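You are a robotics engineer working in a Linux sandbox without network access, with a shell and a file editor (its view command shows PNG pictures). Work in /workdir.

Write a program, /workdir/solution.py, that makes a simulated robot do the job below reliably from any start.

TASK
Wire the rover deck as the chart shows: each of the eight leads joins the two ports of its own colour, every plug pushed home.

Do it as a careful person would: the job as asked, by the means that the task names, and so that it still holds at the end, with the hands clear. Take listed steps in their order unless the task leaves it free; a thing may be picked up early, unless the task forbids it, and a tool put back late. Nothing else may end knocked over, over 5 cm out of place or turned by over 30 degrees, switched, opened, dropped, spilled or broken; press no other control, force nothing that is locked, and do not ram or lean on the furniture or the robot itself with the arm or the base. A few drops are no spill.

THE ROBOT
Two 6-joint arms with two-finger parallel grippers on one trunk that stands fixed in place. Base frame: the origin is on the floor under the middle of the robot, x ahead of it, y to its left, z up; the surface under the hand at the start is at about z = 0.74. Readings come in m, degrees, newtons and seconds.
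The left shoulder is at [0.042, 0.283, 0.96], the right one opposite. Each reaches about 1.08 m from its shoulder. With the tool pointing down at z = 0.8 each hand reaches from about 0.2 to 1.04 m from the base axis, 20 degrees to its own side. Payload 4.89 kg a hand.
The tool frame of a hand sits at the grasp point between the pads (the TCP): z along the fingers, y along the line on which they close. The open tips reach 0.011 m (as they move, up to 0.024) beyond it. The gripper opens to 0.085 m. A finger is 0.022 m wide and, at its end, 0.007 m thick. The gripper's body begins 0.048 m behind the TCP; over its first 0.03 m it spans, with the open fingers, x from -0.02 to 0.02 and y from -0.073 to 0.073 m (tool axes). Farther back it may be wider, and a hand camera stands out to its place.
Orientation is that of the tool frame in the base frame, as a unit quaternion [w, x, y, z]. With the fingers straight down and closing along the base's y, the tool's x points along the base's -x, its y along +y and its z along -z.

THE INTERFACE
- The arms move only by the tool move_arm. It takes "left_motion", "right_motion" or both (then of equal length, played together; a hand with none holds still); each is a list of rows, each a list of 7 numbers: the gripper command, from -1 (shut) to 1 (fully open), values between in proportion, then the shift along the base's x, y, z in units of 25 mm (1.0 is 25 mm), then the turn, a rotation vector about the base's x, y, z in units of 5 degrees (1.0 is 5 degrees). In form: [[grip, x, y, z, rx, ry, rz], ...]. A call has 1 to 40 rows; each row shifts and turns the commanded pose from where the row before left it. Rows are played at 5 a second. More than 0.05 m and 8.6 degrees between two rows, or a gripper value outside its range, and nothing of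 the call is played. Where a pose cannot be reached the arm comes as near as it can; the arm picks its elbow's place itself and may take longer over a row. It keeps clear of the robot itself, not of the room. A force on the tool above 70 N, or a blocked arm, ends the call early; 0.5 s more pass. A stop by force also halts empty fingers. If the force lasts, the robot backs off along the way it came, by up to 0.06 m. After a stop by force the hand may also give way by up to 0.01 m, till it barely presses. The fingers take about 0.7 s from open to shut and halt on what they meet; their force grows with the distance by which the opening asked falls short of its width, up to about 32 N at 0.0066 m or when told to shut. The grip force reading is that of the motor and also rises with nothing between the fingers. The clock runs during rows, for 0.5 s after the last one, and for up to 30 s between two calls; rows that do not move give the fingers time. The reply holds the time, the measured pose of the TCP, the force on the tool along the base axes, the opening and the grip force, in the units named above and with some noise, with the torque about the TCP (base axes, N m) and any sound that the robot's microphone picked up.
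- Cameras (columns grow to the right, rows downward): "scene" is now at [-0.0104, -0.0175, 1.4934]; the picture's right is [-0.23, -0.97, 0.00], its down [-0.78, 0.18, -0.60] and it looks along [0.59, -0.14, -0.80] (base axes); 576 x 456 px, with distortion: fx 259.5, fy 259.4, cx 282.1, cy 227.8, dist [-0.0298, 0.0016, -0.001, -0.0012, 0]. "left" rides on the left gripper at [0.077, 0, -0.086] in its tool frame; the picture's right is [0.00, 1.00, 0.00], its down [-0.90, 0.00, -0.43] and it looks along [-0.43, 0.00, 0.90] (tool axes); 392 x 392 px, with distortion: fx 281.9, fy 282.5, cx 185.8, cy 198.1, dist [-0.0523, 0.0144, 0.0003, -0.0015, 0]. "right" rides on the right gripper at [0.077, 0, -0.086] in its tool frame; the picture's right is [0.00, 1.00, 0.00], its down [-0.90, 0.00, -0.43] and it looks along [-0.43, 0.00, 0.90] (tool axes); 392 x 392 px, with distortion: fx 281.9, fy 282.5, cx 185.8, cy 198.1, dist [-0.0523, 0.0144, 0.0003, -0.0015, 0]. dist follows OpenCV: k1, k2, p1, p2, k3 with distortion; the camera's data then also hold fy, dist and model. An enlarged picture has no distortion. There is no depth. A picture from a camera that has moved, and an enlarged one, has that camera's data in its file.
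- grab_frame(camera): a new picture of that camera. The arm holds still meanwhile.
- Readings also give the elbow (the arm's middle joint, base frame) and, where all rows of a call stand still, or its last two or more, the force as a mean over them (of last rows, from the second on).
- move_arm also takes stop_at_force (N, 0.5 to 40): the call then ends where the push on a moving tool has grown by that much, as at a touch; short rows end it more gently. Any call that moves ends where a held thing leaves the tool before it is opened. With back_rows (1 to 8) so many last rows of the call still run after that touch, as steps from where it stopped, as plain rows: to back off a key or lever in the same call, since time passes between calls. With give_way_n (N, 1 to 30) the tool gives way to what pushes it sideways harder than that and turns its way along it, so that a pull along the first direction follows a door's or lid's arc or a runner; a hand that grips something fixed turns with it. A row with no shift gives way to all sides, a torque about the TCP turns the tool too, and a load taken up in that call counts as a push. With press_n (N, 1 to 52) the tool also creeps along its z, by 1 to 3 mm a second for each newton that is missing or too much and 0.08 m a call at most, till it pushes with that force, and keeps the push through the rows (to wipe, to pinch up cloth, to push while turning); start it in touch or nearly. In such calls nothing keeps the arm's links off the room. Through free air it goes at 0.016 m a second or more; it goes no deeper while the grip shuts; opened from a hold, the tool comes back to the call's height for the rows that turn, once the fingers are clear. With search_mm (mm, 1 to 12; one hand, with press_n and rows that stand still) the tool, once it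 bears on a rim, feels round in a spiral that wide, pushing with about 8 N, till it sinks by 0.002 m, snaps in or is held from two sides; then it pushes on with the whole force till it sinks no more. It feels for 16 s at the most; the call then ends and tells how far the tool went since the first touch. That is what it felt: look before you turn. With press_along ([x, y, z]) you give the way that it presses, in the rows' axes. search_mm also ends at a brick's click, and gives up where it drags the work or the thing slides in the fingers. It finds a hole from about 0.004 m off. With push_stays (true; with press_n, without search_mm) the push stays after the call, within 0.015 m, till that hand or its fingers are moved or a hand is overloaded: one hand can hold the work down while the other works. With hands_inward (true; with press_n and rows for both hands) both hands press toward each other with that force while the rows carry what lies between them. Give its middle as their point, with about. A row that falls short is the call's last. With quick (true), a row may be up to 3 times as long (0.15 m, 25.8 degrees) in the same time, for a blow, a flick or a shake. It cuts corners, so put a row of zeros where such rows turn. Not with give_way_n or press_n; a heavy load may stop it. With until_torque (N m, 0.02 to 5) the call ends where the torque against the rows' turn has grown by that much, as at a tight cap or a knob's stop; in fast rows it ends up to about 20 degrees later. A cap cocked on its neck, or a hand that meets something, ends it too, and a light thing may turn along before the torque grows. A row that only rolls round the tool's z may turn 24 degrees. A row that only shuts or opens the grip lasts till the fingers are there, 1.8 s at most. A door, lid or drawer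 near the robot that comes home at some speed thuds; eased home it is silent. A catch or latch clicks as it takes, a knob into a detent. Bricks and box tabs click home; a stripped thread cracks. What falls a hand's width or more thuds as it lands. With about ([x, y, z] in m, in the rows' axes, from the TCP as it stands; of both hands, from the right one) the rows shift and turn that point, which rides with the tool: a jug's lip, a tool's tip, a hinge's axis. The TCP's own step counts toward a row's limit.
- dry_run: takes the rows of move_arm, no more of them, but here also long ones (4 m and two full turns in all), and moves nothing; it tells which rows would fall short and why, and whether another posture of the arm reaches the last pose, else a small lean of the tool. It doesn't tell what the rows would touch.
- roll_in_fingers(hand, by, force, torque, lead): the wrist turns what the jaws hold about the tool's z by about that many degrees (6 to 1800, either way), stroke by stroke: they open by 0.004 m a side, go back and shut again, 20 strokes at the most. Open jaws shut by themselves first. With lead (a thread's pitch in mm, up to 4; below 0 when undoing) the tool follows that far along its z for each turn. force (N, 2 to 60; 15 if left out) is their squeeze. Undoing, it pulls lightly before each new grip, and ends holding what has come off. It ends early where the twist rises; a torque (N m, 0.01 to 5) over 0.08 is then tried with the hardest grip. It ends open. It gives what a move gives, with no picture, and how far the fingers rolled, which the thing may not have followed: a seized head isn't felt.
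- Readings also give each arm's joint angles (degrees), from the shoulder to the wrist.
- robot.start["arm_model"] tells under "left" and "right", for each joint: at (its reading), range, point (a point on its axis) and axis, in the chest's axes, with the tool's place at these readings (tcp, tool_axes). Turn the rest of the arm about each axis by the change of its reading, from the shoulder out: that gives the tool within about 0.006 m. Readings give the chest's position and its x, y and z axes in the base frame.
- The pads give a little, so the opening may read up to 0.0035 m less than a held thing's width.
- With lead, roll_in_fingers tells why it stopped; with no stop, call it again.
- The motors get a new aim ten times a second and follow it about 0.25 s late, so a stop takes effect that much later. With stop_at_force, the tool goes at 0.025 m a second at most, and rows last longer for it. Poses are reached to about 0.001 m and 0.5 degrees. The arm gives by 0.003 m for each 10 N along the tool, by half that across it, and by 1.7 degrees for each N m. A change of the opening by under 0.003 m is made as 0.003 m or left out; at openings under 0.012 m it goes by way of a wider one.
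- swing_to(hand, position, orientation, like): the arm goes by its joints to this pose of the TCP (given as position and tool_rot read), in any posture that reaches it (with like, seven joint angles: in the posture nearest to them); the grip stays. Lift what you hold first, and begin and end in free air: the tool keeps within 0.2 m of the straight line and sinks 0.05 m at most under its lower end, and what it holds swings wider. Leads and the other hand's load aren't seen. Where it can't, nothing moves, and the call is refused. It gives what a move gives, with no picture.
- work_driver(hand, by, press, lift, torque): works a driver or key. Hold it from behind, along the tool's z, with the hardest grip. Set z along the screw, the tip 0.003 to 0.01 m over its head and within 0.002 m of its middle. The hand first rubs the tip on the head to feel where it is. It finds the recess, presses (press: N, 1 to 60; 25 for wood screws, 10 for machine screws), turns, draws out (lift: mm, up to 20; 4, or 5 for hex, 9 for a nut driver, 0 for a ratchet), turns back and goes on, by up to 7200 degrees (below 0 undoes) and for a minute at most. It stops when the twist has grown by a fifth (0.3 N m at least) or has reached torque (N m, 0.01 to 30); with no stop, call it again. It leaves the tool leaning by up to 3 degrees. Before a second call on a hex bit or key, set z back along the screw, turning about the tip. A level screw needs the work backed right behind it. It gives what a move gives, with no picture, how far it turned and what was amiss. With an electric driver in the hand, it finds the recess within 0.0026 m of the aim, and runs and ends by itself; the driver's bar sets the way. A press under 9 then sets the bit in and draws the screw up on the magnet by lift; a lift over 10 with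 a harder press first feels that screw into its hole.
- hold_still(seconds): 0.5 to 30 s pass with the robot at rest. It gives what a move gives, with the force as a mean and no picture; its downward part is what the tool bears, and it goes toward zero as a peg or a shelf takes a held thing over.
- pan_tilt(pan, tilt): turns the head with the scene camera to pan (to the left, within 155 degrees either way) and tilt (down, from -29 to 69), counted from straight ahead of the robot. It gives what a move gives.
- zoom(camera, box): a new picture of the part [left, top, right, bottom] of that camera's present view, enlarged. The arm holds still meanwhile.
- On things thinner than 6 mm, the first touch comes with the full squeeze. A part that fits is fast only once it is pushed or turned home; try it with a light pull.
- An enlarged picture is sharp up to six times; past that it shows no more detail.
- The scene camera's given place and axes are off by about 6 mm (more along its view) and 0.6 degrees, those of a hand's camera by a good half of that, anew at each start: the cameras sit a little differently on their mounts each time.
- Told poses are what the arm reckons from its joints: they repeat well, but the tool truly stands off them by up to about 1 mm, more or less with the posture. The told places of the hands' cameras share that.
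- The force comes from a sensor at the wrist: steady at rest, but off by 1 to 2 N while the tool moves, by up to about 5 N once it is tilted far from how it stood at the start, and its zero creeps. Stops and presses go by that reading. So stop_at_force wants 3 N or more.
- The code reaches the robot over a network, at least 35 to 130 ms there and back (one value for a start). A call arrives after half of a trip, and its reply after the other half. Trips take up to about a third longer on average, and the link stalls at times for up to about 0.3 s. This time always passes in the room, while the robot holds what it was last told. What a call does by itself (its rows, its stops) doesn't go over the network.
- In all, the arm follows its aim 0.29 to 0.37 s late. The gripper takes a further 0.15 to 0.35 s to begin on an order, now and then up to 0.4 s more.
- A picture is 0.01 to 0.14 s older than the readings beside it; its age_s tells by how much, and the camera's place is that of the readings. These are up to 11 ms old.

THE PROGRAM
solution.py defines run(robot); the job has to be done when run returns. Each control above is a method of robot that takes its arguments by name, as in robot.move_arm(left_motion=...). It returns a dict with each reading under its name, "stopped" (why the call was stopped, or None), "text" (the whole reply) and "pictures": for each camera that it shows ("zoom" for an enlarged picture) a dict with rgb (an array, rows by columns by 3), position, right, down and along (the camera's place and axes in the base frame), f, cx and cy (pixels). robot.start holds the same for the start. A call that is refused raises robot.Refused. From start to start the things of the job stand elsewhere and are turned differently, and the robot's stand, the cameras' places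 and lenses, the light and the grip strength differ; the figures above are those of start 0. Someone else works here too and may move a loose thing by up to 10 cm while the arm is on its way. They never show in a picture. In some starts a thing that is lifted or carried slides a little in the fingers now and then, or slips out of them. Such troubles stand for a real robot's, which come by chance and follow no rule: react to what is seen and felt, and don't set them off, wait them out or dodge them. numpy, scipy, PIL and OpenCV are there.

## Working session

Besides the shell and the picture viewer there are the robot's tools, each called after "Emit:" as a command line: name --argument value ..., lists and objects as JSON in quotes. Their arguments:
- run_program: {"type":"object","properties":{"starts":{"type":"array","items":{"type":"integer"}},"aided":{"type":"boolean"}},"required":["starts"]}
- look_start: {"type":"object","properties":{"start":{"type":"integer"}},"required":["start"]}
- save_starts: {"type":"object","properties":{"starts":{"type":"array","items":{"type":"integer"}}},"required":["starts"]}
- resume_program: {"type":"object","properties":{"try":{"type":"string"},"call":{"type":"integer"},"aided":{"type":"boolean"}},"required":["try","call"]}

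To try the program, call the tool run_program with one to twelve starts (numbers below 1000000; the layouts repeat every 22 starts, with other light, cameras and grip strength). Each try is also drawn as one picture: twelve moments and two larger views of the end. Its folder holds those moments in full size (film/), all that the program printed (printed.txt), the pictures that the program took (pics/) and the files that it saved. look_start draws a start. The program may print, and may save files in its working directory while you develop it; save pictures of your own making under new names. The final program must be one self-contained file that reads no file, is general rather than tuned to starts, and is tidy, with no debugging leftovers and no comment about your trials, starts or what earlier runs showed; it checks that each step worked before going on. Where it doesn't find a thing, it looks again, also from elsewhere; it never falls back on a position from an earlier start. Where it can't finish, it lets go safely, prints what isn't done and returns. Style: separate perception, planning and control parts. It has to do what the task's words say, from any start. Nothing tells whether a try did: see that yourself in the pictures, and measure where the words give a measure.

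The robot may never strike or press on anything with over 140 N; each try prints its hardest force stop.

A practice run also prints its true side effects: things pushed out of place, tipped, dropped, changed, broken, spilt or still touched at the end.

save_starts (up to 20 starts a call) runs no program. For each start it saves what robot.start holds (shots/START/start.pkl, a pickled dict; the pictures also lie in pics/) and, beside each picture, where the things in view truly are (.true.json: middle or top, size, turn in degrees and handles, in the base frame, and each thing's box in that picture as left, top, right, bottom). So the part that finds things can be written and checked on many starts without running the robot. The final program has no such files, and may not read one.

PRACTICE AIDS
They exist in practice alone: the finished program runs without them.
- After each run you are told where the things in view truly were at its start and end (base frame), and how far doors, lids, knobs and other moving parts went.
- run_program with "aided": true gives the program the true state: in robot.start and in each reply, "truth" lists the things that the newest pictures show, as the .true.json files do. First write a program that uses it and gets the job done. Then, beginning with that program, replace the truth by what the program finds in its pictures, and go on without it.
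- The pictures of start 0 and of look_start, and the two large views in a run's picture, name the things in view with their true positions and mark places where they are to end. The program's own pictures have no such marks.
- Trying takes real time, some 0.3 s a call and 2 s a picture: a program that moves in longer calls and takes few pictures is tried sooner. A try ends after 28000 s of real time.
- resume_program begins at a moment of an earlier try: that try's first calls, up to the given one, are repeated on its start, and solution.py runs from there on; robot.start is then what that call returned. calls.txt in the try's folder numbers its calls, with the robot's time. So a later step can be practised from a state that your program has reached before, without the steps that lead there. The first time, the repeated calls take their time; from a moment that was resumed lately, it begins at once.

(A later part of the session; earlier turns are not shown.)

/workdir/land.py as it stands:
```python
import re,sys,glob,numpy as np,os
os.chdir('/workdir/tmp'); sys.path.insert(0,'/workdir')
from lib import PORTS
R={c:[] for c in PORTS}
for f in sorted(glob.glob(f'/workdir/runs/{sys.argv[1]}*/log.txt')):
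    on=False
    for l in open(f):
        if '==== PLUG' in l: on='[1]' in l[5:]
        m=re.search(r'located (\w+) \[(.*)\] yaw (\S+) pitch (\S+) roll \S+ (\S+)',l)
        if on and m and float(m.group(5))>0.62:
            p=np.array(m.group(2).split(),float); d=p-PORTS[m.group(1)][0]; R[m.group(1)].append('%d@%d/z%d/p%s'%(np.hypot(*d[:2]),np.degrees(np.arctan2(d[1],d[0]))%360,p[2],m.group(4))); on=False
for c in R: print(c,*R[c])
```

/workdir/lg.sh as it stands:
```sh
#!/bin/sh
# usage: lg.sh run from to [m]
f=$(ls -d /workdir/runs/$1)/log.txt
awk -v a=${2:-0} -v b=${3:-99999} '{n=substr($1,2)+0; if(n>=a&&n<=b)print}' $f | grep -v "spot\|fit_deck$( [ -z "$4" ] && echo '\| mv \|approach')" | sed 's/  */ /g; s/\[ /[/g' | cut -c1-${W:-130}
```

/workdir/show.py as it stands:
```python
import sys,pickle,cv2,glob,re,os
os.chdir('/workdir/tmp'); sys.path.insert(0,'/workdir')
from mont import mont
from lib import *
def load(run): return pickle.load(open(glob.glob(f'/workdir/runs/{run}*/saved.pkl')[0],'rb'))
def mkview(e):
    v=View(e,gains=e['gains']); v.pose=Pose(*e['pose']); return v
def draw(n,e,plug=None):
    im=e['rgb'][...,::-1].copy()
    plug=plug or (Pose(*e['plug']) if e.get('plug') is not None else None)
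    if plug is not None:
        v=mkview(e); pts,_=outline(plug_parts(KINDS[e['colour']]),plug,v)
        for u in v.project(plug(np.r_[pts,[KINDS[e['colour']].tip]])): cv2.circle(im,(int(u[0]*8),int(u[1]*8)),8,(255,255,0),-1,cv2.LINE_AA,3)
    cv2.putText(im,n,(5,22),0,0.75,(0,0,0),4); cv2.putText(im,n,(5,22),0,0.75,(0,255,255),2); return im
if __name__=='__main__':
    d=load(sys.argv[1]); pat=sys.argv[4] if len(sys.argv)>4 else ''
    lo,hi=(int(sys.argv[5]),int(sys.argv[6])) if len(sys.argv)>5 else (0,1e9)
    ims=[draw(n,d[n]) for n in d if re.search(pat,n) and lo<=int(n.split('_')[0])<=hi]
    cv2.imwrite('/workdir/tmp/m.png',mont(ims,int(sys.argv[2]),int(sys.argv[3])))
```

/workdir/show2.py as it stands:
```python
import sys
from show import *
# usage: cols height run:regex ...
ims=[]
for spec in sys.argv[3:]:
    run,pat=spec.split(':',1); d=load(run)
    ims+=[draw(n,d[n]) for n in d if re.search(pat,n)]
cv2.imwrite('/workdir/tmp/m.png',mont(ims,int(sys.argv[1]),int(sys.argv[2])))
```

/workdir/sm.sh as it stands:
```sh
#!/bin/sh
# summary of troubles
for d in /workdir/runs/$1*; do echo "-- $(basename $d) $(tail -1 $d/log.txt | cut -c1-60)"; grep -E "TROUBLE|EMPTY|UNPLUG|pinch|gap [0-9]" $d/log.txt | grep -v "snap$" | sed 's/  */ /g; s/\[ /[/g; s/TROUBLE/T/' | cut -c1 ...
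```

Emit:
run_program --starts '[0,5,6,7,8,9,10,11,14,15]' --aided true

```text
start 0: the program ran to its end; ended at 1212 s after 591 calls; force stops 0; side effects: none; picture: runs/019_start0/film.png
truly, at the start (base frame, m): red lead middle [0.671, 0.208, 0.743]; red plug middle [0.55, 0.235, 0.746], turned -102.0 degrees; red plug middle [0.792, 0.185, 0.746], turned -102.0 degrees; orange lead middle [0.53, 0.16, 0.743]; orange plug middle [0.406, 0.163, 0.746], turned -90.0 degrees; orange plug middle [0.653, 0.162, 0.746], turned -90.0 degrees; yellow lead middle [0.553, 0.117, 0.743]; yellow plug middle [0.429, 0.115, 0.746], turned -88.0 degrees; yellow plug middle [0.677, 0.123, 0.746], turned -88.0 degrees; green lead middle [0.615, 0.07, 0.743]; green plug middle [0.491, 0.069, 0.746], turned -88.0 degrees; green plug middle [0.738, 0.076, 0.746], turned -88.0 degrees; blue lead middle [0.564, -0.327, 0.743]; blue plug middle [0.44, -0.325, 0.746], turned -92.0 degrees; blue plug middle [0.688, -0.334, 0.746], turned -92.0 degrees; white lead middle [0.562, -0.368, 0.743]
truly, at the end (base frame, m): red lead middle [0.626, -0.006, 0.869]; red plug middle [0.579, 0.015, 0.808], turned -90.0 degrees; red plug middle [0.659, 0.01, 0.814], turned -105.0 degrees; orange lead middle [0.549, -0.046, 0.85]; orange plug middle [0.579, -0.025, 0.808], turned -90.0 degrees; orange plug middle [0.505, -0.099, 0.808], turned -29.0 degrees; yellow lead middle [0.588, -0.096, 0.875]; yellow plug middle [0.579, -0.065, 0.808], turned 1.0 degrees; yellow plug middle [0.579, -0.139, 0.81], turned 90.0 degrees; green lead middle [0.466, -0.042, 0.852]; green plug middle [0.464, -0.099, 0.808], turned -180.0 degrees; green plug middle [0.471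, -0.033, 0.816], turned 120.0 degrees; blue lead middle [0.465, -0.209, 0.852]; blue plug middle [0.471, -0.217, 0.816], turned -135.0 degrees; blue plug middle [0.464, -0.151, 0.808], turned 165.0 degrees; white lead middle [0.543, -0.194, 0.847]
open: []

start 5: the program ran to its end; ended at 1072 s after 532 calls; force stops 0; side effects: none; picture: runs/019_start5/film.png
truly, at the start (base frame, m): red lead middle [0.589, 0.37, 0.743]; red plug middle [0.466, 0.369, 0.746], turned -89.0 degrees; red plug middle [0.713, 0.375, 0.746], turned -89.0 degrees; orange lead middle [0.663, 0.291, 0.743]; orange plug middle [0.54, 0.305, 0.746], turned -95.0 degrees; orange plug middle [0.787, 0.285, 0.746], turned -93.0 degrees; yellow lead middle [0.592, 0.283, 0.743]; yellow plug middle [0.47, 0.301, 0.746], turned -97.0 degrees; yellow plug middle [0.716, 0.272, 0.746], turned -95.0 degrees; green lead middle [0.526, 0.239, 0.743]; green plug middle [0.403, 0.225, 0.746], turned -82.0 degrees; green plug middle [0.649, 0.257, 0.746], turned -82.0 degrees; blue lead middle [0.531, -0.175, 0.743]; blue plug middle [0.407, -0.176, 0.746], turned -91.0 degrees; blue plug middle [0.655, -0.179, 0.746], turned -91.0 degrees; white lead middle [0.568, -0.216, 0.743]
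truly, at the end (base frame, m): red lead middle [0.631, 0.153, 0.873]; red plug middle [0.579, 0.165, 0.808], turned -90.0 degrees; red plug middle [0.659, 0.16, 0.814], turned -105.0 degrees; orange lead middle [0.55, 0.102, 0.855]; orange plug middle [0.579, 0.125, 0.808], turned -90.0 degrees; orange plug middle [0.505, 0.051, 0.808], turned -30.0 degrees; yellow lead middle [0.597, 0.034, 0.865]; yellow plug middle [0.579, 0.084, 0.808], turned -1.0 degrees; yellow plug middle [0.579, 0.011, 0.81], turned 15.0 degrees; green lead middle [0.477, 0.077, 0.875]; green plug middle [0.464, 0.051, 0.809], turned 180.0 degrees; green plug middle [0.471, 0.117, 0.816], turned 135.0 degrees; blue lead middle [0.468, -0.059, 0.851]; blue plug middle [0.471, -0.067, 0.816], turned -136.0 degrees; blue plug middle [0.464, -0.001, 0.808], turned 179.0 degrees; white lead middle [0.552, -0.027, 0.865]
open: []

start 6: the program ran to its end; ended at 1008 s after 502 calls; force stops 0; side effects: none; picture: runs/019_start6/film.png
truly, at the start (base frame, m): red lead middle [0.568, 0.198, 0.743]; red plug middle [0.445, 0.198, 0.746], turned -89.0 degrees; red plug middle [0.692, 0.202, 0.746], turned -89.0 degrees; orange lead middle [0.499, 0.225, 0.743]; orange plug middle [0.376, 0.239, 0.746], turned -95.0 degrees; orange plug middle [0.622, 0.216, 0.746], turned -95.0 degrees; yellow lead middle [0.507, 0.164, 0.743]; yellow plug middle [0.384, 0.163, 0.746], turned -89.0 degrees; yellow plug middle [0.631, 0.169, 0.746], turned -89.0 degrees; green lead middle [0.487, 0.115, 0.743]; green plug middle [0.363, 0.112, 0.746], turned -88.0 degrees; green plug middle [0.61, 0.122, 0.746], turned -88.0 degrees; blue lead middle [0.566, -0.275, 0.743];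 blue plug middle [0.443, -0.282, 0.746], turned -87.0 degrees; blue plug middle [0.69, -0.271, 0.746], turned -87.0 degrees; white lead middle [0.497, -0.296, 0.743]
truly, at the end (base frame, m): red lead middle [0.575, 0.04, 0.866]; red plug middle [0.529, 0.065, 0.808], turned -89.0 degrees; red plug middle [0.609, 0.06, 0.814], turned -104.0 degrees; orange lead middle [0.499, 0.003, 0.851]; orange plug middle [0.529, 0.025, 0.808], turned -90.0 degrees; orange plug middle [0.455, -0.049, 0.808], turned -31.0 degrees; yellow lead middle [0.546, -0.068, 0.863]; yellow plug middle [0.529, -0.016, 0.808], turned 0.0 degrees; yellow plug middle [0.529, -0.089, 0.81], turned -1.0 degrees; green lead middle [0.417, 0.008, 0.846]; green plug middle [0.421, 0.017, 0.816], turned -60.0 degrees; green plug middle [0.414, -0.049, 0.808], turned -1.0 degrees; blue lead middle [0.422, -0.145, 0.874]; blue plug middle [0.421, -0.167, 0.816], turned -149.0 degrees; blue plug middle [0.413, -0.101, 0.808], turned -179.0 degrees; white lead middle [0.503, -0.138, 0.854]
open: []

start 7: the program ran to its end; ended at 1100 s after 529 calls; force stops 0; side effects: none; picture: runs/019_start7/film.png
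truly, at the start (base frame, m): red lead middle [0.681, 0.365, 0.743]; red plug middle [0.557, 0.372, 0.746], turned -90.0 degrees; red plug middle [0.804, 0.364, 0.746], turned -91.0 degrees; orange lead middle [0.579, 0.362, 0.745]; orange plug middle [0.457, 0.349, 0.746], turned -84.0 degrees; orange plug middle [0.702, 0.379, 0.746], turned -86.0 degrees; yellow lead middle [0.542, 0.279, 0.743]; yellow plug middle [0.418, 0.287, 0.746], turned -93.0 degrees; yellow plug middle [0.666, 0.275, 0.746], turned -93.0 degrees; green lead middle [0.521, 0.229, 0.743]; green plug middle [0.398, 0.225, 0.746], turned -87.0 degrees; green plug middle [0.645, 0.237, 0.746], turned -87.0 degrees; blue lead middle [0.574, -0.182, 0.743]; blue plug middle [0.45, -0.18, 0.746], turned -92.0 degrees; blue plug middle [0.697, -0.189, 0.746], turned -92.0 degrees; white lead middle [0.578, -0.255, 0.744]
truly, at the end (base frame, m): red lead middle [0.629, 0.151, 0.873]; red plug middle [0.578, 0.165, 0.808], turned -89.0 degrees; red plug middle [0.659, 0.161, 0.814], turned -105.0 degrees; orange lead middle [0.548, 0.104, 0.848]; orange plug middle [0.579, 0.125, 0.808], turned -89.0 degrees; orange plug middle [0.505, 0.051, 0.808], turned -30.0 degrees; yellow lead middle [0.596, 0.038, 0.867]; yellow plug middle [0.579, 0.085, 0.808], turned -1.0 degrees; yellow plug middle [0.579, 0.011, 0.81], turned 15.0 degrees; green lead middle [0.465, 0.107, 0.844]; green plug middle [0.471, 0.117, 0.816], turned -59.0 degrees; green plug middle [0.464, 0.051, 0.808], turned 0.0 degrees; blue lead middle [0.468, -0.059, 0.851]; blue plug middle [0.471, -0.067, 0.816], turned -135.0 degrees; blue plug middle [0.464, -0.001, 0.808], turned 179.0 degrees; white lead middle [0.554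, -0.038, 0.852]
open: []

start 8: the program ran to its end; ended at 2057 s after 1017 calls; force stops 0; side effects: none; picture: runs/019_start8/film.png
truly, at the start (base frame, m): red lead middle [0.416, 0.423, 0.743]; red plug middle [0.293, 0.426, 0.746], turned -90.0 degrees; red plug middle [0.54, 0.425, 0.746], turned -90.0 degrees; orange lead middle [0.434, 0.361, 0.743]; orange plug middle [0.311, 0.366, 0.746], turned -91.0 degrees; orange plug middle [0.558, 0.36, 0.746], turned -91.0 degrees; yellow lead middle [0.445, 0.324, 0.743]; yellow plug middle [0.321, 0.326, 0.746], turned -90.0 degrees; yellow plug middle [0.569, 0.325, 0.746], turned -90.0 degrees; green lead middle [0.447, 0.287, 0.743]; green plug middle [0.323, 0.294, 0.746], turned -92.0 degrees; green plug middle [0.57, 0.286, 0.746], turned -92.0 degrees; blue lead middle [0.445, -0.119, 0.743]; blue plug middle [0.321, -0.12, 0.746], turned -91.0 degrees; blue plug middle [0.569, -0.123, 0.746], turned -91.0 degrees; white lead middle [0.552, -0.16, 0.743]
truly, at the end (base frame, m): red lead middle [0.526, 0.197, 0.872]; red plug middle [0.478, 0.215, 0.808], turned -90.0 degrees; red plug middle [0.559, 0.21, 0.814], turned -105.0 degrees; orange lead middle [0.465, 0.136, 0.828]; orange plug middle [0.479, 0.175, 0.808], turned -76.0 degrees; orange plug middle [0.406, 0.101, 0.808], turned -29.0 degrees; yellow lead middle [0.441, 0.365, 0.747]; yellow plug middle [0.526, 0.358, 0.748], turned -174.0 degrees; yellow plug middle [0.377, 0.304, 0.748], turned -146.0 degrees; green lead middle [0.368, 0.156, 0.847]; green plug middle [0.37, 0.167, 0.816], turned -60.0 degrees; green plug middle [0.364, 0.101, 0.808], turned 0.0 degrees; blue lead middle [0.367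, -0.009, 0.849]; blue plug middle [0.371, -0.017, 0.816], turned -134.0 degrees; blue plug middle [0.364, 0.049, 0.808], turned -179.0 degrees; white lead middle [0.444, 0.009, 0.857]
open: [('yellow', 0), ('yellow', 1)]

start 9: the program ran to its end; ended at 1569 s after 750 calls; force stops 0; side effects: none; picture: runs/019_start9/film.png
truly, at the start (base frame, m): red lead middle [0.67, 0.39, 0.743]; red plug middle [0.547, 0.389, 0.746], turned -88.0 degrees; red plug middle [0.794, 0.396, 0.746], turned -88.0 degrees; orange lead middle [0.702, 0.319, 0.743]; orange plug middle [0.578, 0.322, 0.746], turned -90.0 degrees; orange plug middle [0.826, 0.32, 0.746], turned -90.0 degrees; yellow lead middle [0.599, 0.273, 0.743]; yellow plug middle [0.476, 0.268, 0.746], turned -87.0 degrees; yellow plug middle [0.723, 0.282, 0.746], turned -87.0 degrees; green lead middle [0.569, 0.219, 0.743]; green plug middle [0.445, 0.213, 0.746], turned -86.0 degrees; green plug middle [0.692, 0.231, 0.746], turned -86.0 degrees; blue lead middle [0.672, -0.215, 0.743]; blue plug middle [0.548, -0.208, 0.746], turned -94.0 degrees; blue plug middle [0.795, -0.227, 0.746], turned -94.0 degrees; white lead middle [0.607, -0.269, 0.743]
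truly, at the end (base frame, m): red lead middle [0.675, 0.143, 0.868]; red plug middle [0.629, 0.165, 0.808], turned -90.0 degrees; red plug middle [0.709, 0.161, 0.814], turned -105.0 degrees; orange lead middle [0.599, 0.103, 0.854]; orange plug middle [0.629, 0.125, 0.808], turned -90.0 degrees; orange plug middle [0.554, 0.051, 0.808], turned -30.0 degrees; yellow lead middle [0.648, 0.045, 0.869]; yellow plug middle [0.629, 0.085, 0.808], turned 0.0 degrees; yellow plug middle [0.63, 0.011, 0.81], turned 16.0 degrees; green lead middle [0.517, 0.108, 0.848]; green plug middle [0.521, 0.117, 0.816], turned -60.0 degrees; green plug middle [0.514, 0.051, 0.808], turned -1.0 degrees; blue lead middle [0.518, -0.059, 0.851]; blue plug middle [0.521, -0.067, 0.816], turned -135.0 degrees; blue plug middle [0.514, -0.001, 0.808], turned -180.0 degrees; white lead middle [0.602, -0.039, 0.841]
open: []

start 10: the program ran to its end; ended at 1074 s after 515 calls; force stops 0; side effects: none; picture: runs/019_start10/film.png
truly, at the start (base frame, m): red lead middle [0.466, 0.325, 0.743]; red plug middle [0.343, 0.317, 0.746], turned -85.0 degrees; red plug middle [0.59, 0.338, 0.746], turned -85.0 degrees; orange lead middle [0.57, 0.279, 0.743]; orange plug middle [0.451, 0.246, 0.746], turned -74.0 degrees; orange plug middle [0.688, 0.317, 0.746], turned -74.0 degrees; yellow lead middle [0.498, 0.257, 0.743]; yellow plug middle [0.374, 0.264, 0.746], turned -91.0 degrees; yellow plug middle [0.621, 0.252, 0.746], turned -93.0 degrees; green lead middle [0.479, 0.216, 0.743]; green plug middle [0.356, 0.231, 0.746], turned -96.0 degrees; green plug middle [0.603, 0.207, 0.746], turned -96.0 degrees; blue lead middle [0.481, -0.219, 0.743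]; blue plug middle [0.357, -0.214, 0.746], turned -93.0 degrees; blue plug middle [0.604, -0.229, 0.746], turned -93.0 degrees; white lead middle [0.476, -0.263, 0.743]
truly, at the end (base frame, m): red lead middle [0.581, 0.1, 0.872]; red plug middle [0.529, 0.115, 0.808], turned -89.0 degrees; red plug middle [0.609, 0.11, 0.814], turned -92.0 degrees; orange lead middle [0.499, 0.054, 0.852]; orange plug middle [0.529, 0.075, 0.808], turned -91.0 degrees; orange plug middle [0.455, 0.001, 0.808], turned -31.0 degrees; yellow lead middle [0.534, 0.007, 0.875]; yellow plug middle [0.529, 0.035, 0.808], turned -1.0 degrees; yellow plug middle [0.529, -0.039, 0.81], turned 90.0 degrees; green lead middle [0.417, 0.058, 0.847]; green plug middle [0.421, 0.067, 0.816], turned -61.0 degrees; green plug middle [0.414, 0.001, 0.808], turned -1.0 degrees; blue lead middle [0.418, -0.109, 0.851]; blue plug middle [0.421, -0.117, 0.816], turned -136.0 degrees; blue plug middle [0.414, -0.051, 0.808], turned 179.0 degrees; white lead middle [0.503, -0.088, 0.858]
open: []

start 11: the program ran to its end; ended at 1022 s after 501 calls; force stops 0; side effects: none; picture: runs/019_start11/film.png
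truly, at the start (base frame, m): red lead middle [0.618, 0.321, 0.743]; red plug middle [0.497, 0.294, 0.746], turned -76.0 degrees; red plug middle [0.738, 0.353, 0.746], turned -76.0 degrees; orange lead middle [0.547, 0.345, 0.744]; orange plug middle [0.431, 0.388, 0.746], turned -105.0 degrees; orange plug middle [0.657, 0.288, 0.746], turned -124.0 degrees; yellow lead middle [0.489, 0.267, 0.743]; yellow plug middle [0.365, 0.268, 0.746], turned -89.0 degrees; yellow plug middle [0.612, 0.271, 0.746], turned -89.0 degrees; green lead middle [0.523, 0.225, 0.743]; green plug middle [0.4, 0.235, 0.746], turned -93.0 degrees; green plug middle [0.647, 0.22, 0.746], turned -93.0 degrees; blue lead middle [0.478, -0.178, 0.743]; blue plug middle [0.354, -0.169, 0.746], turned -96.0 degrees; blue plug middle [0.601, -0.193, 0.746], turned -96.0 degrees; white lead middle [0.527, -0.26, 0.743]
truly, at the end (base frame, m): red lead middle [0.577, 0.148, 0.872]; red plug middle [0.528, 0.165, 0.808], turned -90.0 degrees; red plug middle [0.609, 0.16, 0.814], turned -106.0 degrees; orange lead middle [0.498, 0.103, 0.855]; orange plug middle [0.455, 0.051, 0.808], turned 150.0 degrees; orange plug middle [0.528, 0.125, 0.808], turned 90.0 degrees; yellow lead middle [0.545, 0.036, 0.867]; yellow plug middle [0.529, 0.085, 0.808], turned 0.0 degrees; yellow plug middle [0.529, 0.011, 0.81], turned 0.0 degrees; green lead middle [0.42, 0.108, 0.852]; green plug middle [0.421, 0.117, 0.816], turned -58.0 degrees; green plug middle [0.413, 0.051, 0.808], turned 1.0 degrees; blue lead middle [0.43, -0.017, 0.871]; blue plug middle [0.414, -0.001, 0.808], turned -60.0 degrees; blue plug middle [0.421, -0.067, 0.816], turned 30.0 degrees; white lead middle [0.504, -0.038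, 0.85]
open: []

start 14: the program ran to its end; ended at 1123 s after 559 calls; force stops 0; side effects: none; picture: runs/019_start14/film.png
truly, at the start (base frame, m): red lead middle [0.749, 0.243, 0.743]; red plug middle [0.626, 0.252, 0.746], turned -93.0 degrees; red plug middle [0.873, 0.238, 0.746], turned -93.0 degrees; orange lead middle [0.618, 0.223, 0.743]; orange plug middle [0.494, 0.227, 0.746], turned -91.0 degrees; orange plug middle [0.741, 0.223, 0.746], turned -91.0 degrees; yellow lead middle [0.623, 0.162, 0.743]; yellow plug middle [0.499, 0.166, 0.746], turned -90.0 degrees; yellow plug middle [0.746, 0.163, 0.746], turned -90.0 degrees; green lead middle [0.645, 0.12, 0.743]; green plug middle [0.521, 0.123, 0.746], turned -90.0 degrees; green plug middle [0.769, 0.122, 0.746], turned -90.0 degrees; blue lead middle [0.683, -0.289, 0.743]; blue plug middle [0.559, -0.291, 0.746], turned -90.0 degrees; blue plug middle [0.807, -0.292, 0.746], turned -90.0 degrees; white lead middle [0.657, -0.373, 0.743]
truly, at the end (base frame, m): red lead middle [0.725, 0.037, 0.861]; red plug middle [0.679, 0.065, 0.808], turned -89.0 degrees; red plug middle [0.759, 0.06, 0.814], turned -106.0 degrees; orange lead middle [0.647, 0.005, 0.844]; orange plug middle [0.679, 0.025, 0.808], turned -90.0 degrees; orange plug middle [0.605, -0.049, 0.808], turned -31.0 degrees; yellow lead middle [0.703, -0.062, 0.858]; yellow plug middle [0.679, -0.089, 0.81], turned -140.0 degrees; yellow plug middle [0.679, -0.015, 0.808], turned 165.0 degrees; green lead middle [0.567, 0.007, 0.846]; green plug middle [0.571, 0.017, 0.816], turned -60.0 degrees; green plug middle [0.564, -0.049, 0.808], turned 0.0 degrees; blue lead middle [0.567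, -0.159, 0.852]; blue plug middle [0.571, -0.167, 0.816], turned -136.0 degrees; blue plug middle [0.564, -0.101, 0.808], turned 165.0 degrees; white lead middle [0.655, -0.138, 0.845]
open: []

start 15: the program ran to its end; ended at 979 s after 464 calls; force stops 0; side effects: none; picture: runs/019_start15/film.png
truly, at the start (base frame, m): red lead middle [0.623, 0.358, 0.743]; red plug middle [0.499, 0.357, 0.746], turned -88.0 degrees; red plug middle [0.747, 0.364, 0.746], turned -88.0 degrees; orange lead middle [0.669, 0.302, 0.743]; orange plug middle [0.546, 0.315, 0.746], turned -94.0 degrees; orange plug middle [0.793, 0.295, 0.746], turned -93.0 degrees; yellow lead middle [0.578, 0.3, 0.743]; yellow plug middle [0.456, 0.324, 0.746], turned -102.0 degrees; yellow plug middle [0.701, 0.287, 0.746], turned -96.0 degrees; green lead middle [0.572, 0.247, 0.743]; green plug middle [0.449, 0.264, 0.746], turned -97.0 degrees; green plug middle [0.695, 0.234, 0.746], turned -97.0 degrees; blue lead middle [0.628, -0.181, 0.743]; blue plug middle [0.504, -0.189, 0.746], turned -87.0 degrees; blue plug middle [0.752, -0.178, 0.746], turned -87.0 degrees; white lead middle [0.641, -0.243, 0.743]
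truly, at the end (base frame, m): red lead middle [0.677, 0.15, 0.873]; red plug middle [0.628, 0.165, 0.808], turned -90.0 degrees; red plug middle [0.709, 0.161, 0.814], turned -106.0 degrees; orange lead middle [0.597, 0.106, 0.848]; orange plug middle [0.629, 0.125, 0.808], turned -90.0 degrees; orange plug middle [0.554, 0.052, 0.809], turned -45.0 degrees; yellow lead middle [0.644, 0.045, 0.872]; yellow plug middle [0.629, 0.085, 0.808], turned 0.0 degrees; yellow plug middle [0.629, 0.011, 0.81], turned 15.0 degrees; green lead middle [0.528, 0.086, 0.875]; green plug middle [0.521, 0.117, 0.816], turned -30.0 degrees; green plug middle [0.514, 0.051, 0.808], turned 1.0 degrees; blue lead middle [0.516, -0.059, 0.853]; blue plug middle [0.52, -0.066, 0.816], turned -135.0 degrees; blue plug middle [0.514, -0.001, 0.808], turned 179.0 degrees; white lead middle [0.602, -0.035, 0.859]
open: []
```

```bash
cd /workdir; ./sm.sh 019 24; python3 gaps.py 019; python3 land.py 019 | grep "white\|pink"
```

```text
-- 019_start0 [591] real time 1784.292 cpu 88.013
[164] gap 26 [-5.75 2.09 5.65] 0 
[167] gap 30 [1.87 1.65 3.23] 1 
[176] gap 26 [11.36 1.97 -19.76] 1 
[179] gap 30 [2.41 -0.38 -21.7 ] 1 
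[188] gap 26 [-0.85 -5.45 -17.65] 1 
[191] gap 30 [-0.54 1.09 -17.99] 0 
[194] T white the plug does not go in
[238] pinch c(0.0,24.3) a90 r-10 28 [-8.0, 0.0, -10.0] [-25. 43.3 0. ]
[277] pinch c(8.7,20.4) a74 r1 27 [35.0, 0.0, 0.0] None
[325] pinch c(-25.0,19.2) a90 r-0 12 [-3.0, 0.0, 0.0] [-12.94 -48.3 0. ]
[364] pinch c(0.0,18.0) a73 r1 22 [47.0, 0.0, 0.0] None
[512] pinch c(-35.9,18.9) a-90 r180 10 [5.0, 0.0, 0.0] [-60.62 35. 0. ]
[558] pinch c(0.0,18.0) a75 r-5 23 [-48.0, 0.0, 0.0] None
-- 019_start10 [515] real time 1453.514 cpu 73.605
[89] gap 26 [-10.78 1.21 4.13] 1 
[92] gap 30 [-2.69 0.93 3.16] 1 
[203] pinch c(0.0,24.2) a90 r-10 28 [-6.0, 0.0, -10.0] [-25. 43.3 0. ]
[272] pinch c(-18.0,19.0) a90 r-0 22 [-3.0, 0.0, 0.0] [-0. -70. 0.]
[311] pinch c(0.0,18.0) a74 r1 22 [50.0, 0.0, 0.0] None
[482] pinch c(0.0,18.0) a71 r-2 22 [-54.0, 0.0, 0.0] None
-- 019_start11 [501] real time 1402.607 cpu 70.422
[143] pinch c(0.0,19.2) a-90 r180 22 [-3.0, 0.0, 0.0] [-12.94 -48.3 0. ]
[170] gap 26 [-1.57 0.74 4.65] 1 
[222] pinch c(-0.0,24.0) a90 r-10 24 [-6.0, 0.0, -10.0] [-35. 60.62 0. ]
[468] pinch c(0.0,18.0) a67 r-4 23 [-56.0, 0.0, 0.0] None
-- 019_start14 [559] real time 1551.773 cpu 81.592
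[102] gap 26 [-2.44 -1.08 -1.1 ] 2 
[105] gap 30 [-1.43 -0.73 -1.93] 1 
[111] T purple the plug sits badly in the fingers
[148] pinch c(0.0,18.0) a64 r44 23 [16.0, 0.0, 10.0] None
[201] gap 26 [-2.44 -0.37 5.91] 2 
[259] pinch c(-0.0,24.0) a90 r-10 28 [-12.0, 0.0, -10.0] [-12.94 48.3 0. ]
[345] pinch c(0.0,18.0) a74 r0 22 [53.0, 0.0, 0.0] None
[487] pinch c(-25.0,19.1) a90 r-0 16 [-1.0, 0.0, 0.0] [-35. 60.62 0. ]
[526] pinch c(0.0,18.0) a70 r-5 23 [-49.0, 0.0, 0.0] None
-- 019_start15 [464] real time 1265.791 cpu 65.491
[266] pinch c(0.0,18.0) a74 r0 22 [53.0, 0.0, 0.0] None
[431] pinch c(0.0,18.0) a74 r-5 23 [-54.0, 0.0, 0.0] None
-- 019_start5 [532] real time 1618.482 cpu 75.6
[89] gap 26 [-10.72 -0.76 1.49] 1 
[168] gap 26 [-1.67 5.91 -2.64] 8 
[171] gap 30 [0.57 1.13 -3.13] 0 
[177] T white the plug sits badly in the fingers
[280] pinch c(0.0,19.1) a90 r-0 16 [-1.0, 0.0, 0.0] [-18.12 -67.61 0. ]
[319] pinch c(0.0,18.0) a73 r1 22 [52.0, 0.0, 0.0] None
[479] gap 26 [-1.5 -1.04 1.96] 0 
[495] pinch c(0.0,18.0) a77 r-5 23 [-56.0, 0.0, 0.0] None
[523] gap 26 [-6.05 -0.25 2.47] 1 
-- 019_start6 [502] real time 1327.803 cpu 75.049
[131] pinch c(0.0,19.1) a90 r-0 22 [-3.0, 0.0, 0.0] [-12.94 -48.3 0. ]
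[217] pinch c(0.0,18.0) a74 r41 27 [29.0, 0.0, 0.0] None
[288] pinch c(0.0,18.0) a75 r0 22 [56.0, 0.0, 0.0] None
[430] pinch c(-25.0,18.9) a90 r-0 16 [2.0, 0.0, 0.0] [0. 70. 0.]
[469] pinch c(0.0,18.0) a70 r-4 23 [-49.0, 0.0, 0.0] None
-- 019_start7 [529] real time 1593.108 cpu 76.431
[136] gap 26 [-0.2 -0.31 4.84] 1 
[188] pinch c(0.0,20.6) a90 r-0 27 [-17.0, 0.0, 0.0] [-25. 43.3 0. ]
[257] pinch c(-25.0,19.1) a90 r-0 16 [-2.0, 0.0, 0.0] [-25. -43.3 0. ]
[296] pinch c(0.0,18.0) a73 r1 22 [55.0, 0.0, 0.0] None
[444] pinch c(0.0,19.0) a90 r-0 18 [3.0, 0.0, 0.0] [-18.12 67.61 0. ]
[471] gap 26 [-2.23 -1.54 3.97] 0 
[474] gap 30 [-2.58 -1.58 2.03] 1 
[496] pinch c(0.0,18.0) a73 r-3 22 [-56.0, 0.0, 0.0] None
-- 019_start8 [1017] real time 2921.737 cpu 142.801
[64] gap 26 [-2.1 -3.51 10.6 ] 0 
[73] gap 26 [1.45 5.24 -5.5 ] 1 
[76] gap 30 [2.32 -0.92 -8.3 ] 1 
[85] gap 26 [-4.88 2.6 -11.2 ] 0 
[88] gap 30 [0.49 0.83 -14.29] 0 
[91] T yellow the plug does not go in
[141] UNPLUG ('yellow', 0)
[145] T yellow the lead slipped out of the fingers
[235] T yellow no plug of the lead can be taken
[265] gap 26 [-1. 0.26 3.69] 0 
[379] pinch c(0.0,23.7) a90 r-10 21 [-2.0, 0.0, -10.0] [-35. 60.62 0. ]
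[406] gap 26 [-3.17 -0.14 4.79] 1 
[452] pinch c(-25.0,19.1) a90 r-0 12 [-0.0, 0.0, 0.0] [-35. -60.62 0. ]
[491] pinch c(0.0,18.0) a75 r1 22 [55.0, 0.0, 0.0] None
[641] pinch c(0.0,18.7) a90 r-0 22 [-2.0, 0.0, 0.0] [12.94 48.3 0. ]
[668] gap 26 [-3.38 -1.96 3.33] 1 , thud
[671] gap 30 [-2.33 -1.42 2.65] 1 , thud
[681] gap 26 [-0.14 -0.34 4.47] 1 , thud
[697] pinch c(0.0,18.0) a72 r-2 22 [-69.0, 0.0, 0.0] None
[751] pinch c(52.8,12.7) a121 r35 14 [13.0, 0.0, 0.0] [-35.36 35.36 0. ]
[784] gap 26 [-0.31 0.49 1.99] 0 , thud
[787] gap 30 [0.6 -0.38 0.67] 1 , thud
[790] T yellow the lead slipped out of the fingers
[831] gap 26 [-0.1 0.23 2.78] 1 , thud
-- 019_start9 [750] real time 2545.756 cpu 119.683
[109] UNPLUG ('purple', 0)
[165] T white the plug sits badly in the fingers
[193] gap 26 [-5.31 1.77 -2.58] 0 
[196] gap 30 [-2.6 4.99 -5.83] 0 
[206] gap 26 [2.75 4.48 -19.84] 0 
[209] gap 30 [2. 2.62 -28.94] 0 
[222] gap 26 [3.27 5.12 -22.41] 0 
[225] gap 30 [2.95 -0.57 -23.01] 1 
[228] T white the plug does not go in
[254] pinch c(0.0,19.1) a-90 r180 22 [2.0, 0.0, 0.0] [43.3 -25. 0. ]
[276] pinch c(0.0,19.1) a-90 r180 22 [-5.0, 0.0, 0.0] [35.36 35.36 0. ]
[364] pinch c(0.0,27.2) a90 r-20 24 [2.0, -0.0, -20.0] [-12.94 48.3 0. ]
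[369] T pink the fingers did not shut on what they were to take
[388] pinch c(-25.0,23.2) a-90 r-170 17 [2.0, 0.0, -10.0] [-67.61 18.12 0. ]
[410] pinch c(0.0,20.6) a-90 r180 27 [3.0, 0.0, 0.0] [-50. 0. 0.]
[432] pinch c(0.0,20.6) a-90 r180 27 [3.0, 0.0, 0.0] [48.3 -12.94 0. ]
[467] gap 26 [-2.07 -0.94 3.36] 0 
[530] pinch c(0.0,18.0) a75 r1 22 [55.0, 0.0, 0.0] None
[678] pinch c(-9.0,19.0) a90 r-0 22 [5.0, 0.0, 0.0] [-18.12 67.61 0. ]
[717] pinch c(0.0,18.0) a71 r-4 23 [-52.0, 0.0, 0.0] None
measured True flat False 139 ok 113 [-0.   0.   0.3] [1.6 1.3 4. ] max ok along 1.7 -3.9
measured True flat True 43 ok 37 [-0.   0.2  1. ] [2.7 0.7 1.4] max ok along 0.5 -3.4
0 [164] white1 True 6.1 -0.5 5.65 False 32:False c(-10.4,33.4) a23 r90 -> c(-12.1,38.4) a-13 r90 [ 0.36 -0.1 ]
0 [176] white1 True -6.6 -9.4 -19.76 False 32:False c(-12.1,38.4) a-13 r90 -> c(-10.0,36.2) a-7 r90 [ 0.38 -0.11]
0 [188] white1 True -2.0 5.1 -17.65 False 32:False
10 [89] purple0 True 10.8 -1.2 4.13 False 32:False c(-5.1,27.8) a45 r0 -> c(-6.7,26.7) a39 r0 [0.54 0.48]
11 [170] white0 True 1.7 -0.3 4.65 False 32:True
14 [102] purple0 True 2.4 1.1 -1.1 False 32:False c(-7.0,27.4) a45 r0 -> c(-10.6,24.7) a45 r0 [0.25 0.58]
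14 [201] white0 True 2.3 1.0 5.91 False 32:True
5 [89] purple0 True 10.7 0.8 1.49 False 32:True
5 [168] white1 True 5.3 3.1 -2.64 False 32:False c(-9.4,15.5) a-1 r0 -> c(-10.4,-1.5) a-19 r0 [ 0.43 -0.11]
5 [479] green0 True 1.8 -0.3 1.96 False 32:True
5 [523] green1 True 6.0 0.3 2.47 False 32:True
7 [136] white0 True 0.1 0.4 4.84 False 32:True
7 [471] green0 True 2.7 0.2 3.97 False 32:False c(-4.2,25.4) a45 r0 -> c(-6.5,25.0) a36 r0 [0.41 0.47]
8 [64] yellow1 True 2.8 -2.9 10.6 False c(4.6,12.2) a-1 r0 -> c(0.3,24.0) a-19 r0 [0.62 0.  ]
8 [73] yellow1 True -5.2 1.5 -5.5 False 32:False c(0.3,24.0) a-19 r0 -> c(-3.8,27.2) a-10 r0 [ 0.73 -0.1 ]
8 [85] yellow1 True -3.8 -4.0 -11.2 False 32:False
8 [265] purple0 True 1.0 -0.3 3.69 False 32:True
8 [406] pink0 True 3.2 0.1 4.79 False 32:True
8 [668] green0 True 3.9 0.0 3.33 False 32:False c(-4.3,25.3) a45 r0 -> c(-6.9,24.7) a39 r0 [0.59 0.49]
8 [681] green0 True 0.3 0.2 4.47 False 32:True
8 [784] yellow0 True -0.6 0.1 1.99 False 32:False
8 [831] yellow0 True -0.2 0.1 2.78 False 32:False c(-4.2,21.7) a27 r-180 -> c(-4.6,21.4) a24 r-180 [0.61 0.38]
8 [844] yellow0 True -0.7 0.9 1.83 False 32:False c(-4.6,21.4) a24 r-180 -> c(-8.2,18.7) a24 r-180 [0.6  0.43]
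8 [857] yellow0 True -0.7 0.4 1.81 False 32:False
8 [939] yellow0 True -1.3 1.9 3.05 False 32:False c(-6.6,27.7) a45 r0 -> c(-9.6,24.2) a45 r0 [0.6  0.56]
8 [979] yellow0 True -0.5 0.4 2.06 False 32:False c(-4.4,25.5) a40 r0 -> c(-5.3,24.9) a40 r0 [0.52 0.55]
8 [992] yellow0 True -1.7 0.8 4.11 False 32:False c(-5.3,24.9) a40 r0 -> c(-6.9,23.7) a43 r0 [0.58 0.51]
8 [1005] yellow0 True -0.8 0.4 2.49 False 32:False
9 [193] white0 True 4.2 3.7 -2.58 False 32:False c(-7.3,33.1) a-6 r0 -> c(-12.1,43.2) a-15 r0 [ 0.65 -0.3 ]
9 [206] white0 True 3.6 -3.8 -19.84 False 32:False c(-12.1,43.2) a-15 r0 -> c(-8.8,33.3) a-12 r0 [ 0.41 -0.22]
9 [222] white0 True 4.1 -4.5 -22.41 False 32:False
9 [467] pink0 True 2.1 0.9 3.36 False 32:True
white 154@256/z14/p36 134@255/z20/p54 153@255/z13/p36 150@257/z15/p38 157@257/z14/p37 144@256/z14/p30 141@255/z14/p35 150@255/z9/p13 158@255/z15/p38 153@257/z14/p36 179@242/z11/p29 147@274/z11/p29
pink 93@301/z7/p16 121@297/z11/p13 99@293/z12/p20 137@291/z9/p7 130@289/z8/p-0 81@301/z13/p25 98@303/z11/p16 138@288/z9/p6 141@288/z7/p-1 112@294/z12/p18
```

```bash
cd /workdir && W=140 ./lg.sh 019_start15 255 297; echo; W=140 ./lg.sh 019_start0 140 194; echo; W=140 ./lg.sh 019_start5 150 178; echo;  W=140 ./lg.sh 019_start9 140 200
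```

```text
[256] ==== PLUG blue [1] 546.8
[266] located blue [35.9 -226.3 8.7] yaw -127 pitch 16 roll -0 0.916
[266] grasp 15.215 ('c(-2.7,24.7) a50 r0', 24, [53.0, 24.0, -0.0]) cable 9
[266] pinch c(0.0,18.0) a74 r0 22 [53.0, 0.0, 0.0] None
[270] put_down
[284] located blue [4.2 -225.6 10.3] yaw -111 pitch 24 roll -2 0.903
[284] grasp 9.015 ('c(-4.7,24.1) a40 r15', 26, [80.0, 25.0, 13.0]) cable 9
[291] measured c(-4.7,24.1) a40 r0 -> c(-2.0,24.7) a40 r0 [0.23 0.36]
[291] insertion 1.074 cable -84 lean 180
[294] gap 26 [2.65 -0.44 -0.22] 1 snap

[148] located white [73.1 -204.5 14.2] yaw -136 pitch 36 roll -24 0.814
[148] grasp 5.455 ('c(-5.6,23.4) a35 r75', 26, [83.0, 5.0, 39.0]) cable 9
[155] measured c(-5.6,23.4) a35 r90 -> c(-5.2,21.2) a35 r90 [0.06 0.19]
[158] measured c(-5.6,23.4) a35 r90 -> c(-4.4,21.8) a35 r90 [0.09 0.13]
[161] measured c(-5.6,23.4) a35 r90 -> c(-10.4,33.4) a23 r90 [0.22 0.05]
[161] insertion 0.239 cable -21 lean 165
[164] gap 26 [-5.75 2.09 5.65] 0 
[167] gap 30 [1.87 1.65 3.23] 1 
[173] measured c(-10.4,33.4) a23 r90 -> c(-12.1,38.4) a-13 r90 [0.36 -0.1 ]
[173] insertion 1.866 cable -21 lean 135
[176] gap 26 [11.36 1.97 -19.76] 1 
[179] gap 30 [2.41 -0.38 -21.7 ] 1 
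[185] measured c(-12.1,38.4) a-13 r90 -> c(-10.0,36.2) a-7 r90 [0.38 -0.11]
[185] insertion 2.243 cable -21 lean 150
[188] gap 26 [-0.85 -5.45 -17.65] 1 
[191] gap 30 [-0.54 1.09 -17.99] 0 
[194] TROUBLE white the plug does not go in
[194] put_down

[152] located white [-3.1 -123.5 52.2] yaw 91 pitch 5 roll -42 0.533
[158] located white [73.2 -191. 14.2] yaw -157 pitch 35 roll 25 0.865
[158] grasp 9.61 ('c(-8.3,25.3) a35 r15', 26, [55.0, 11.0, 33.0]) cable 0
[165] measured c(-8.3,25.3) a35 r0 -> c(-9.4,15.5) a-1 r0 [0.27 0.03]
[165] insertion 1.179 cable -21 lean 75
[168] gap 26 [-1.67 5.91 -2.64] 8 
[171] gap 30 [0.57 1.13 -3.13] 0 
[177] measured c(-9.4,15.5) a-1 r0 -> c(-10.4,-1.5) a-19 r0 [0.43 -0.11]
[177] insertion inf cable -21 lean None
[177] TROUBLE white the plug sits badly in the fingers
[177] put_down

[141] measured c(-6.8,24.3) a35 r0 -> c(-6.8,24.3) a35 r0 [0.14 0.46]
[141] insertion 16.375 cable -157 lean 180
[144] gap 26 [0.07 -0.21 0.86] 1 snap
[148] cover 100+ 100+ 100+ 100+ 13 10 59 74 0 0 1 0 0 1 0 0
[148] ==== PLUG white [0, 1] 312.6
[158] located white [-33.8 -323.5 3.2] yaw -166 pitch 2 roll -1 0.672
[158] grasp 1.701 ('c(-3.7,24.5) a45 r0', 24, [14.0, 45.0, 0.0]) cable 9
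[165] measured c(-3.7,24.5) a45 r0 -> c(-8.4,33.5) a75 r0 [0.33 0.02]
[165] insertion inf cable 240 lean None
[165] TROUBLE white the plug sits badly in the fingers
[165] put_down
[169] ==== PLUG white [0, 1] 359.0
[179] located white [-40.6 -298.2 11.2] yaw 166 pitch 22 roll 11 0.707
[179] grasp 1.608 ('c(-3.6,20.9) a30 r0', 24, [-2.0, 37.0, 13.0]) cable 0
[186] measured c(-3.6,20.9) a30 r0 -> c(-9.3,31.6) a-6 r0 [0.43 -0.22]
[189] measured c(-3.6,20.9) a30 r0 -> c(-7.3,33.1) a-6 r0 [0.51 -0.19]
[189] insertion 9.457 cable 240 lean 120
[193] gap 26 [-5.31 1.77 -2.58] 0 
[196] gap 30 [-2.6 4.99 -5.83] 0 
```

```bash
cd /workdir && python3 show2.py 6 300 '019_start15:^266_close0|^286_close0' '019_start0:^1(5[0-9]|6[0-9]|7[0-3])_(m|stuck|close0)' '019_start5:^1(5[0-9]|6[0-9])_(m|stuck|close0)' '019_start9:^1(5[0-9]|6[0-5]|8[0-9])_(m|close0)' 
```

```text
(no output)
```

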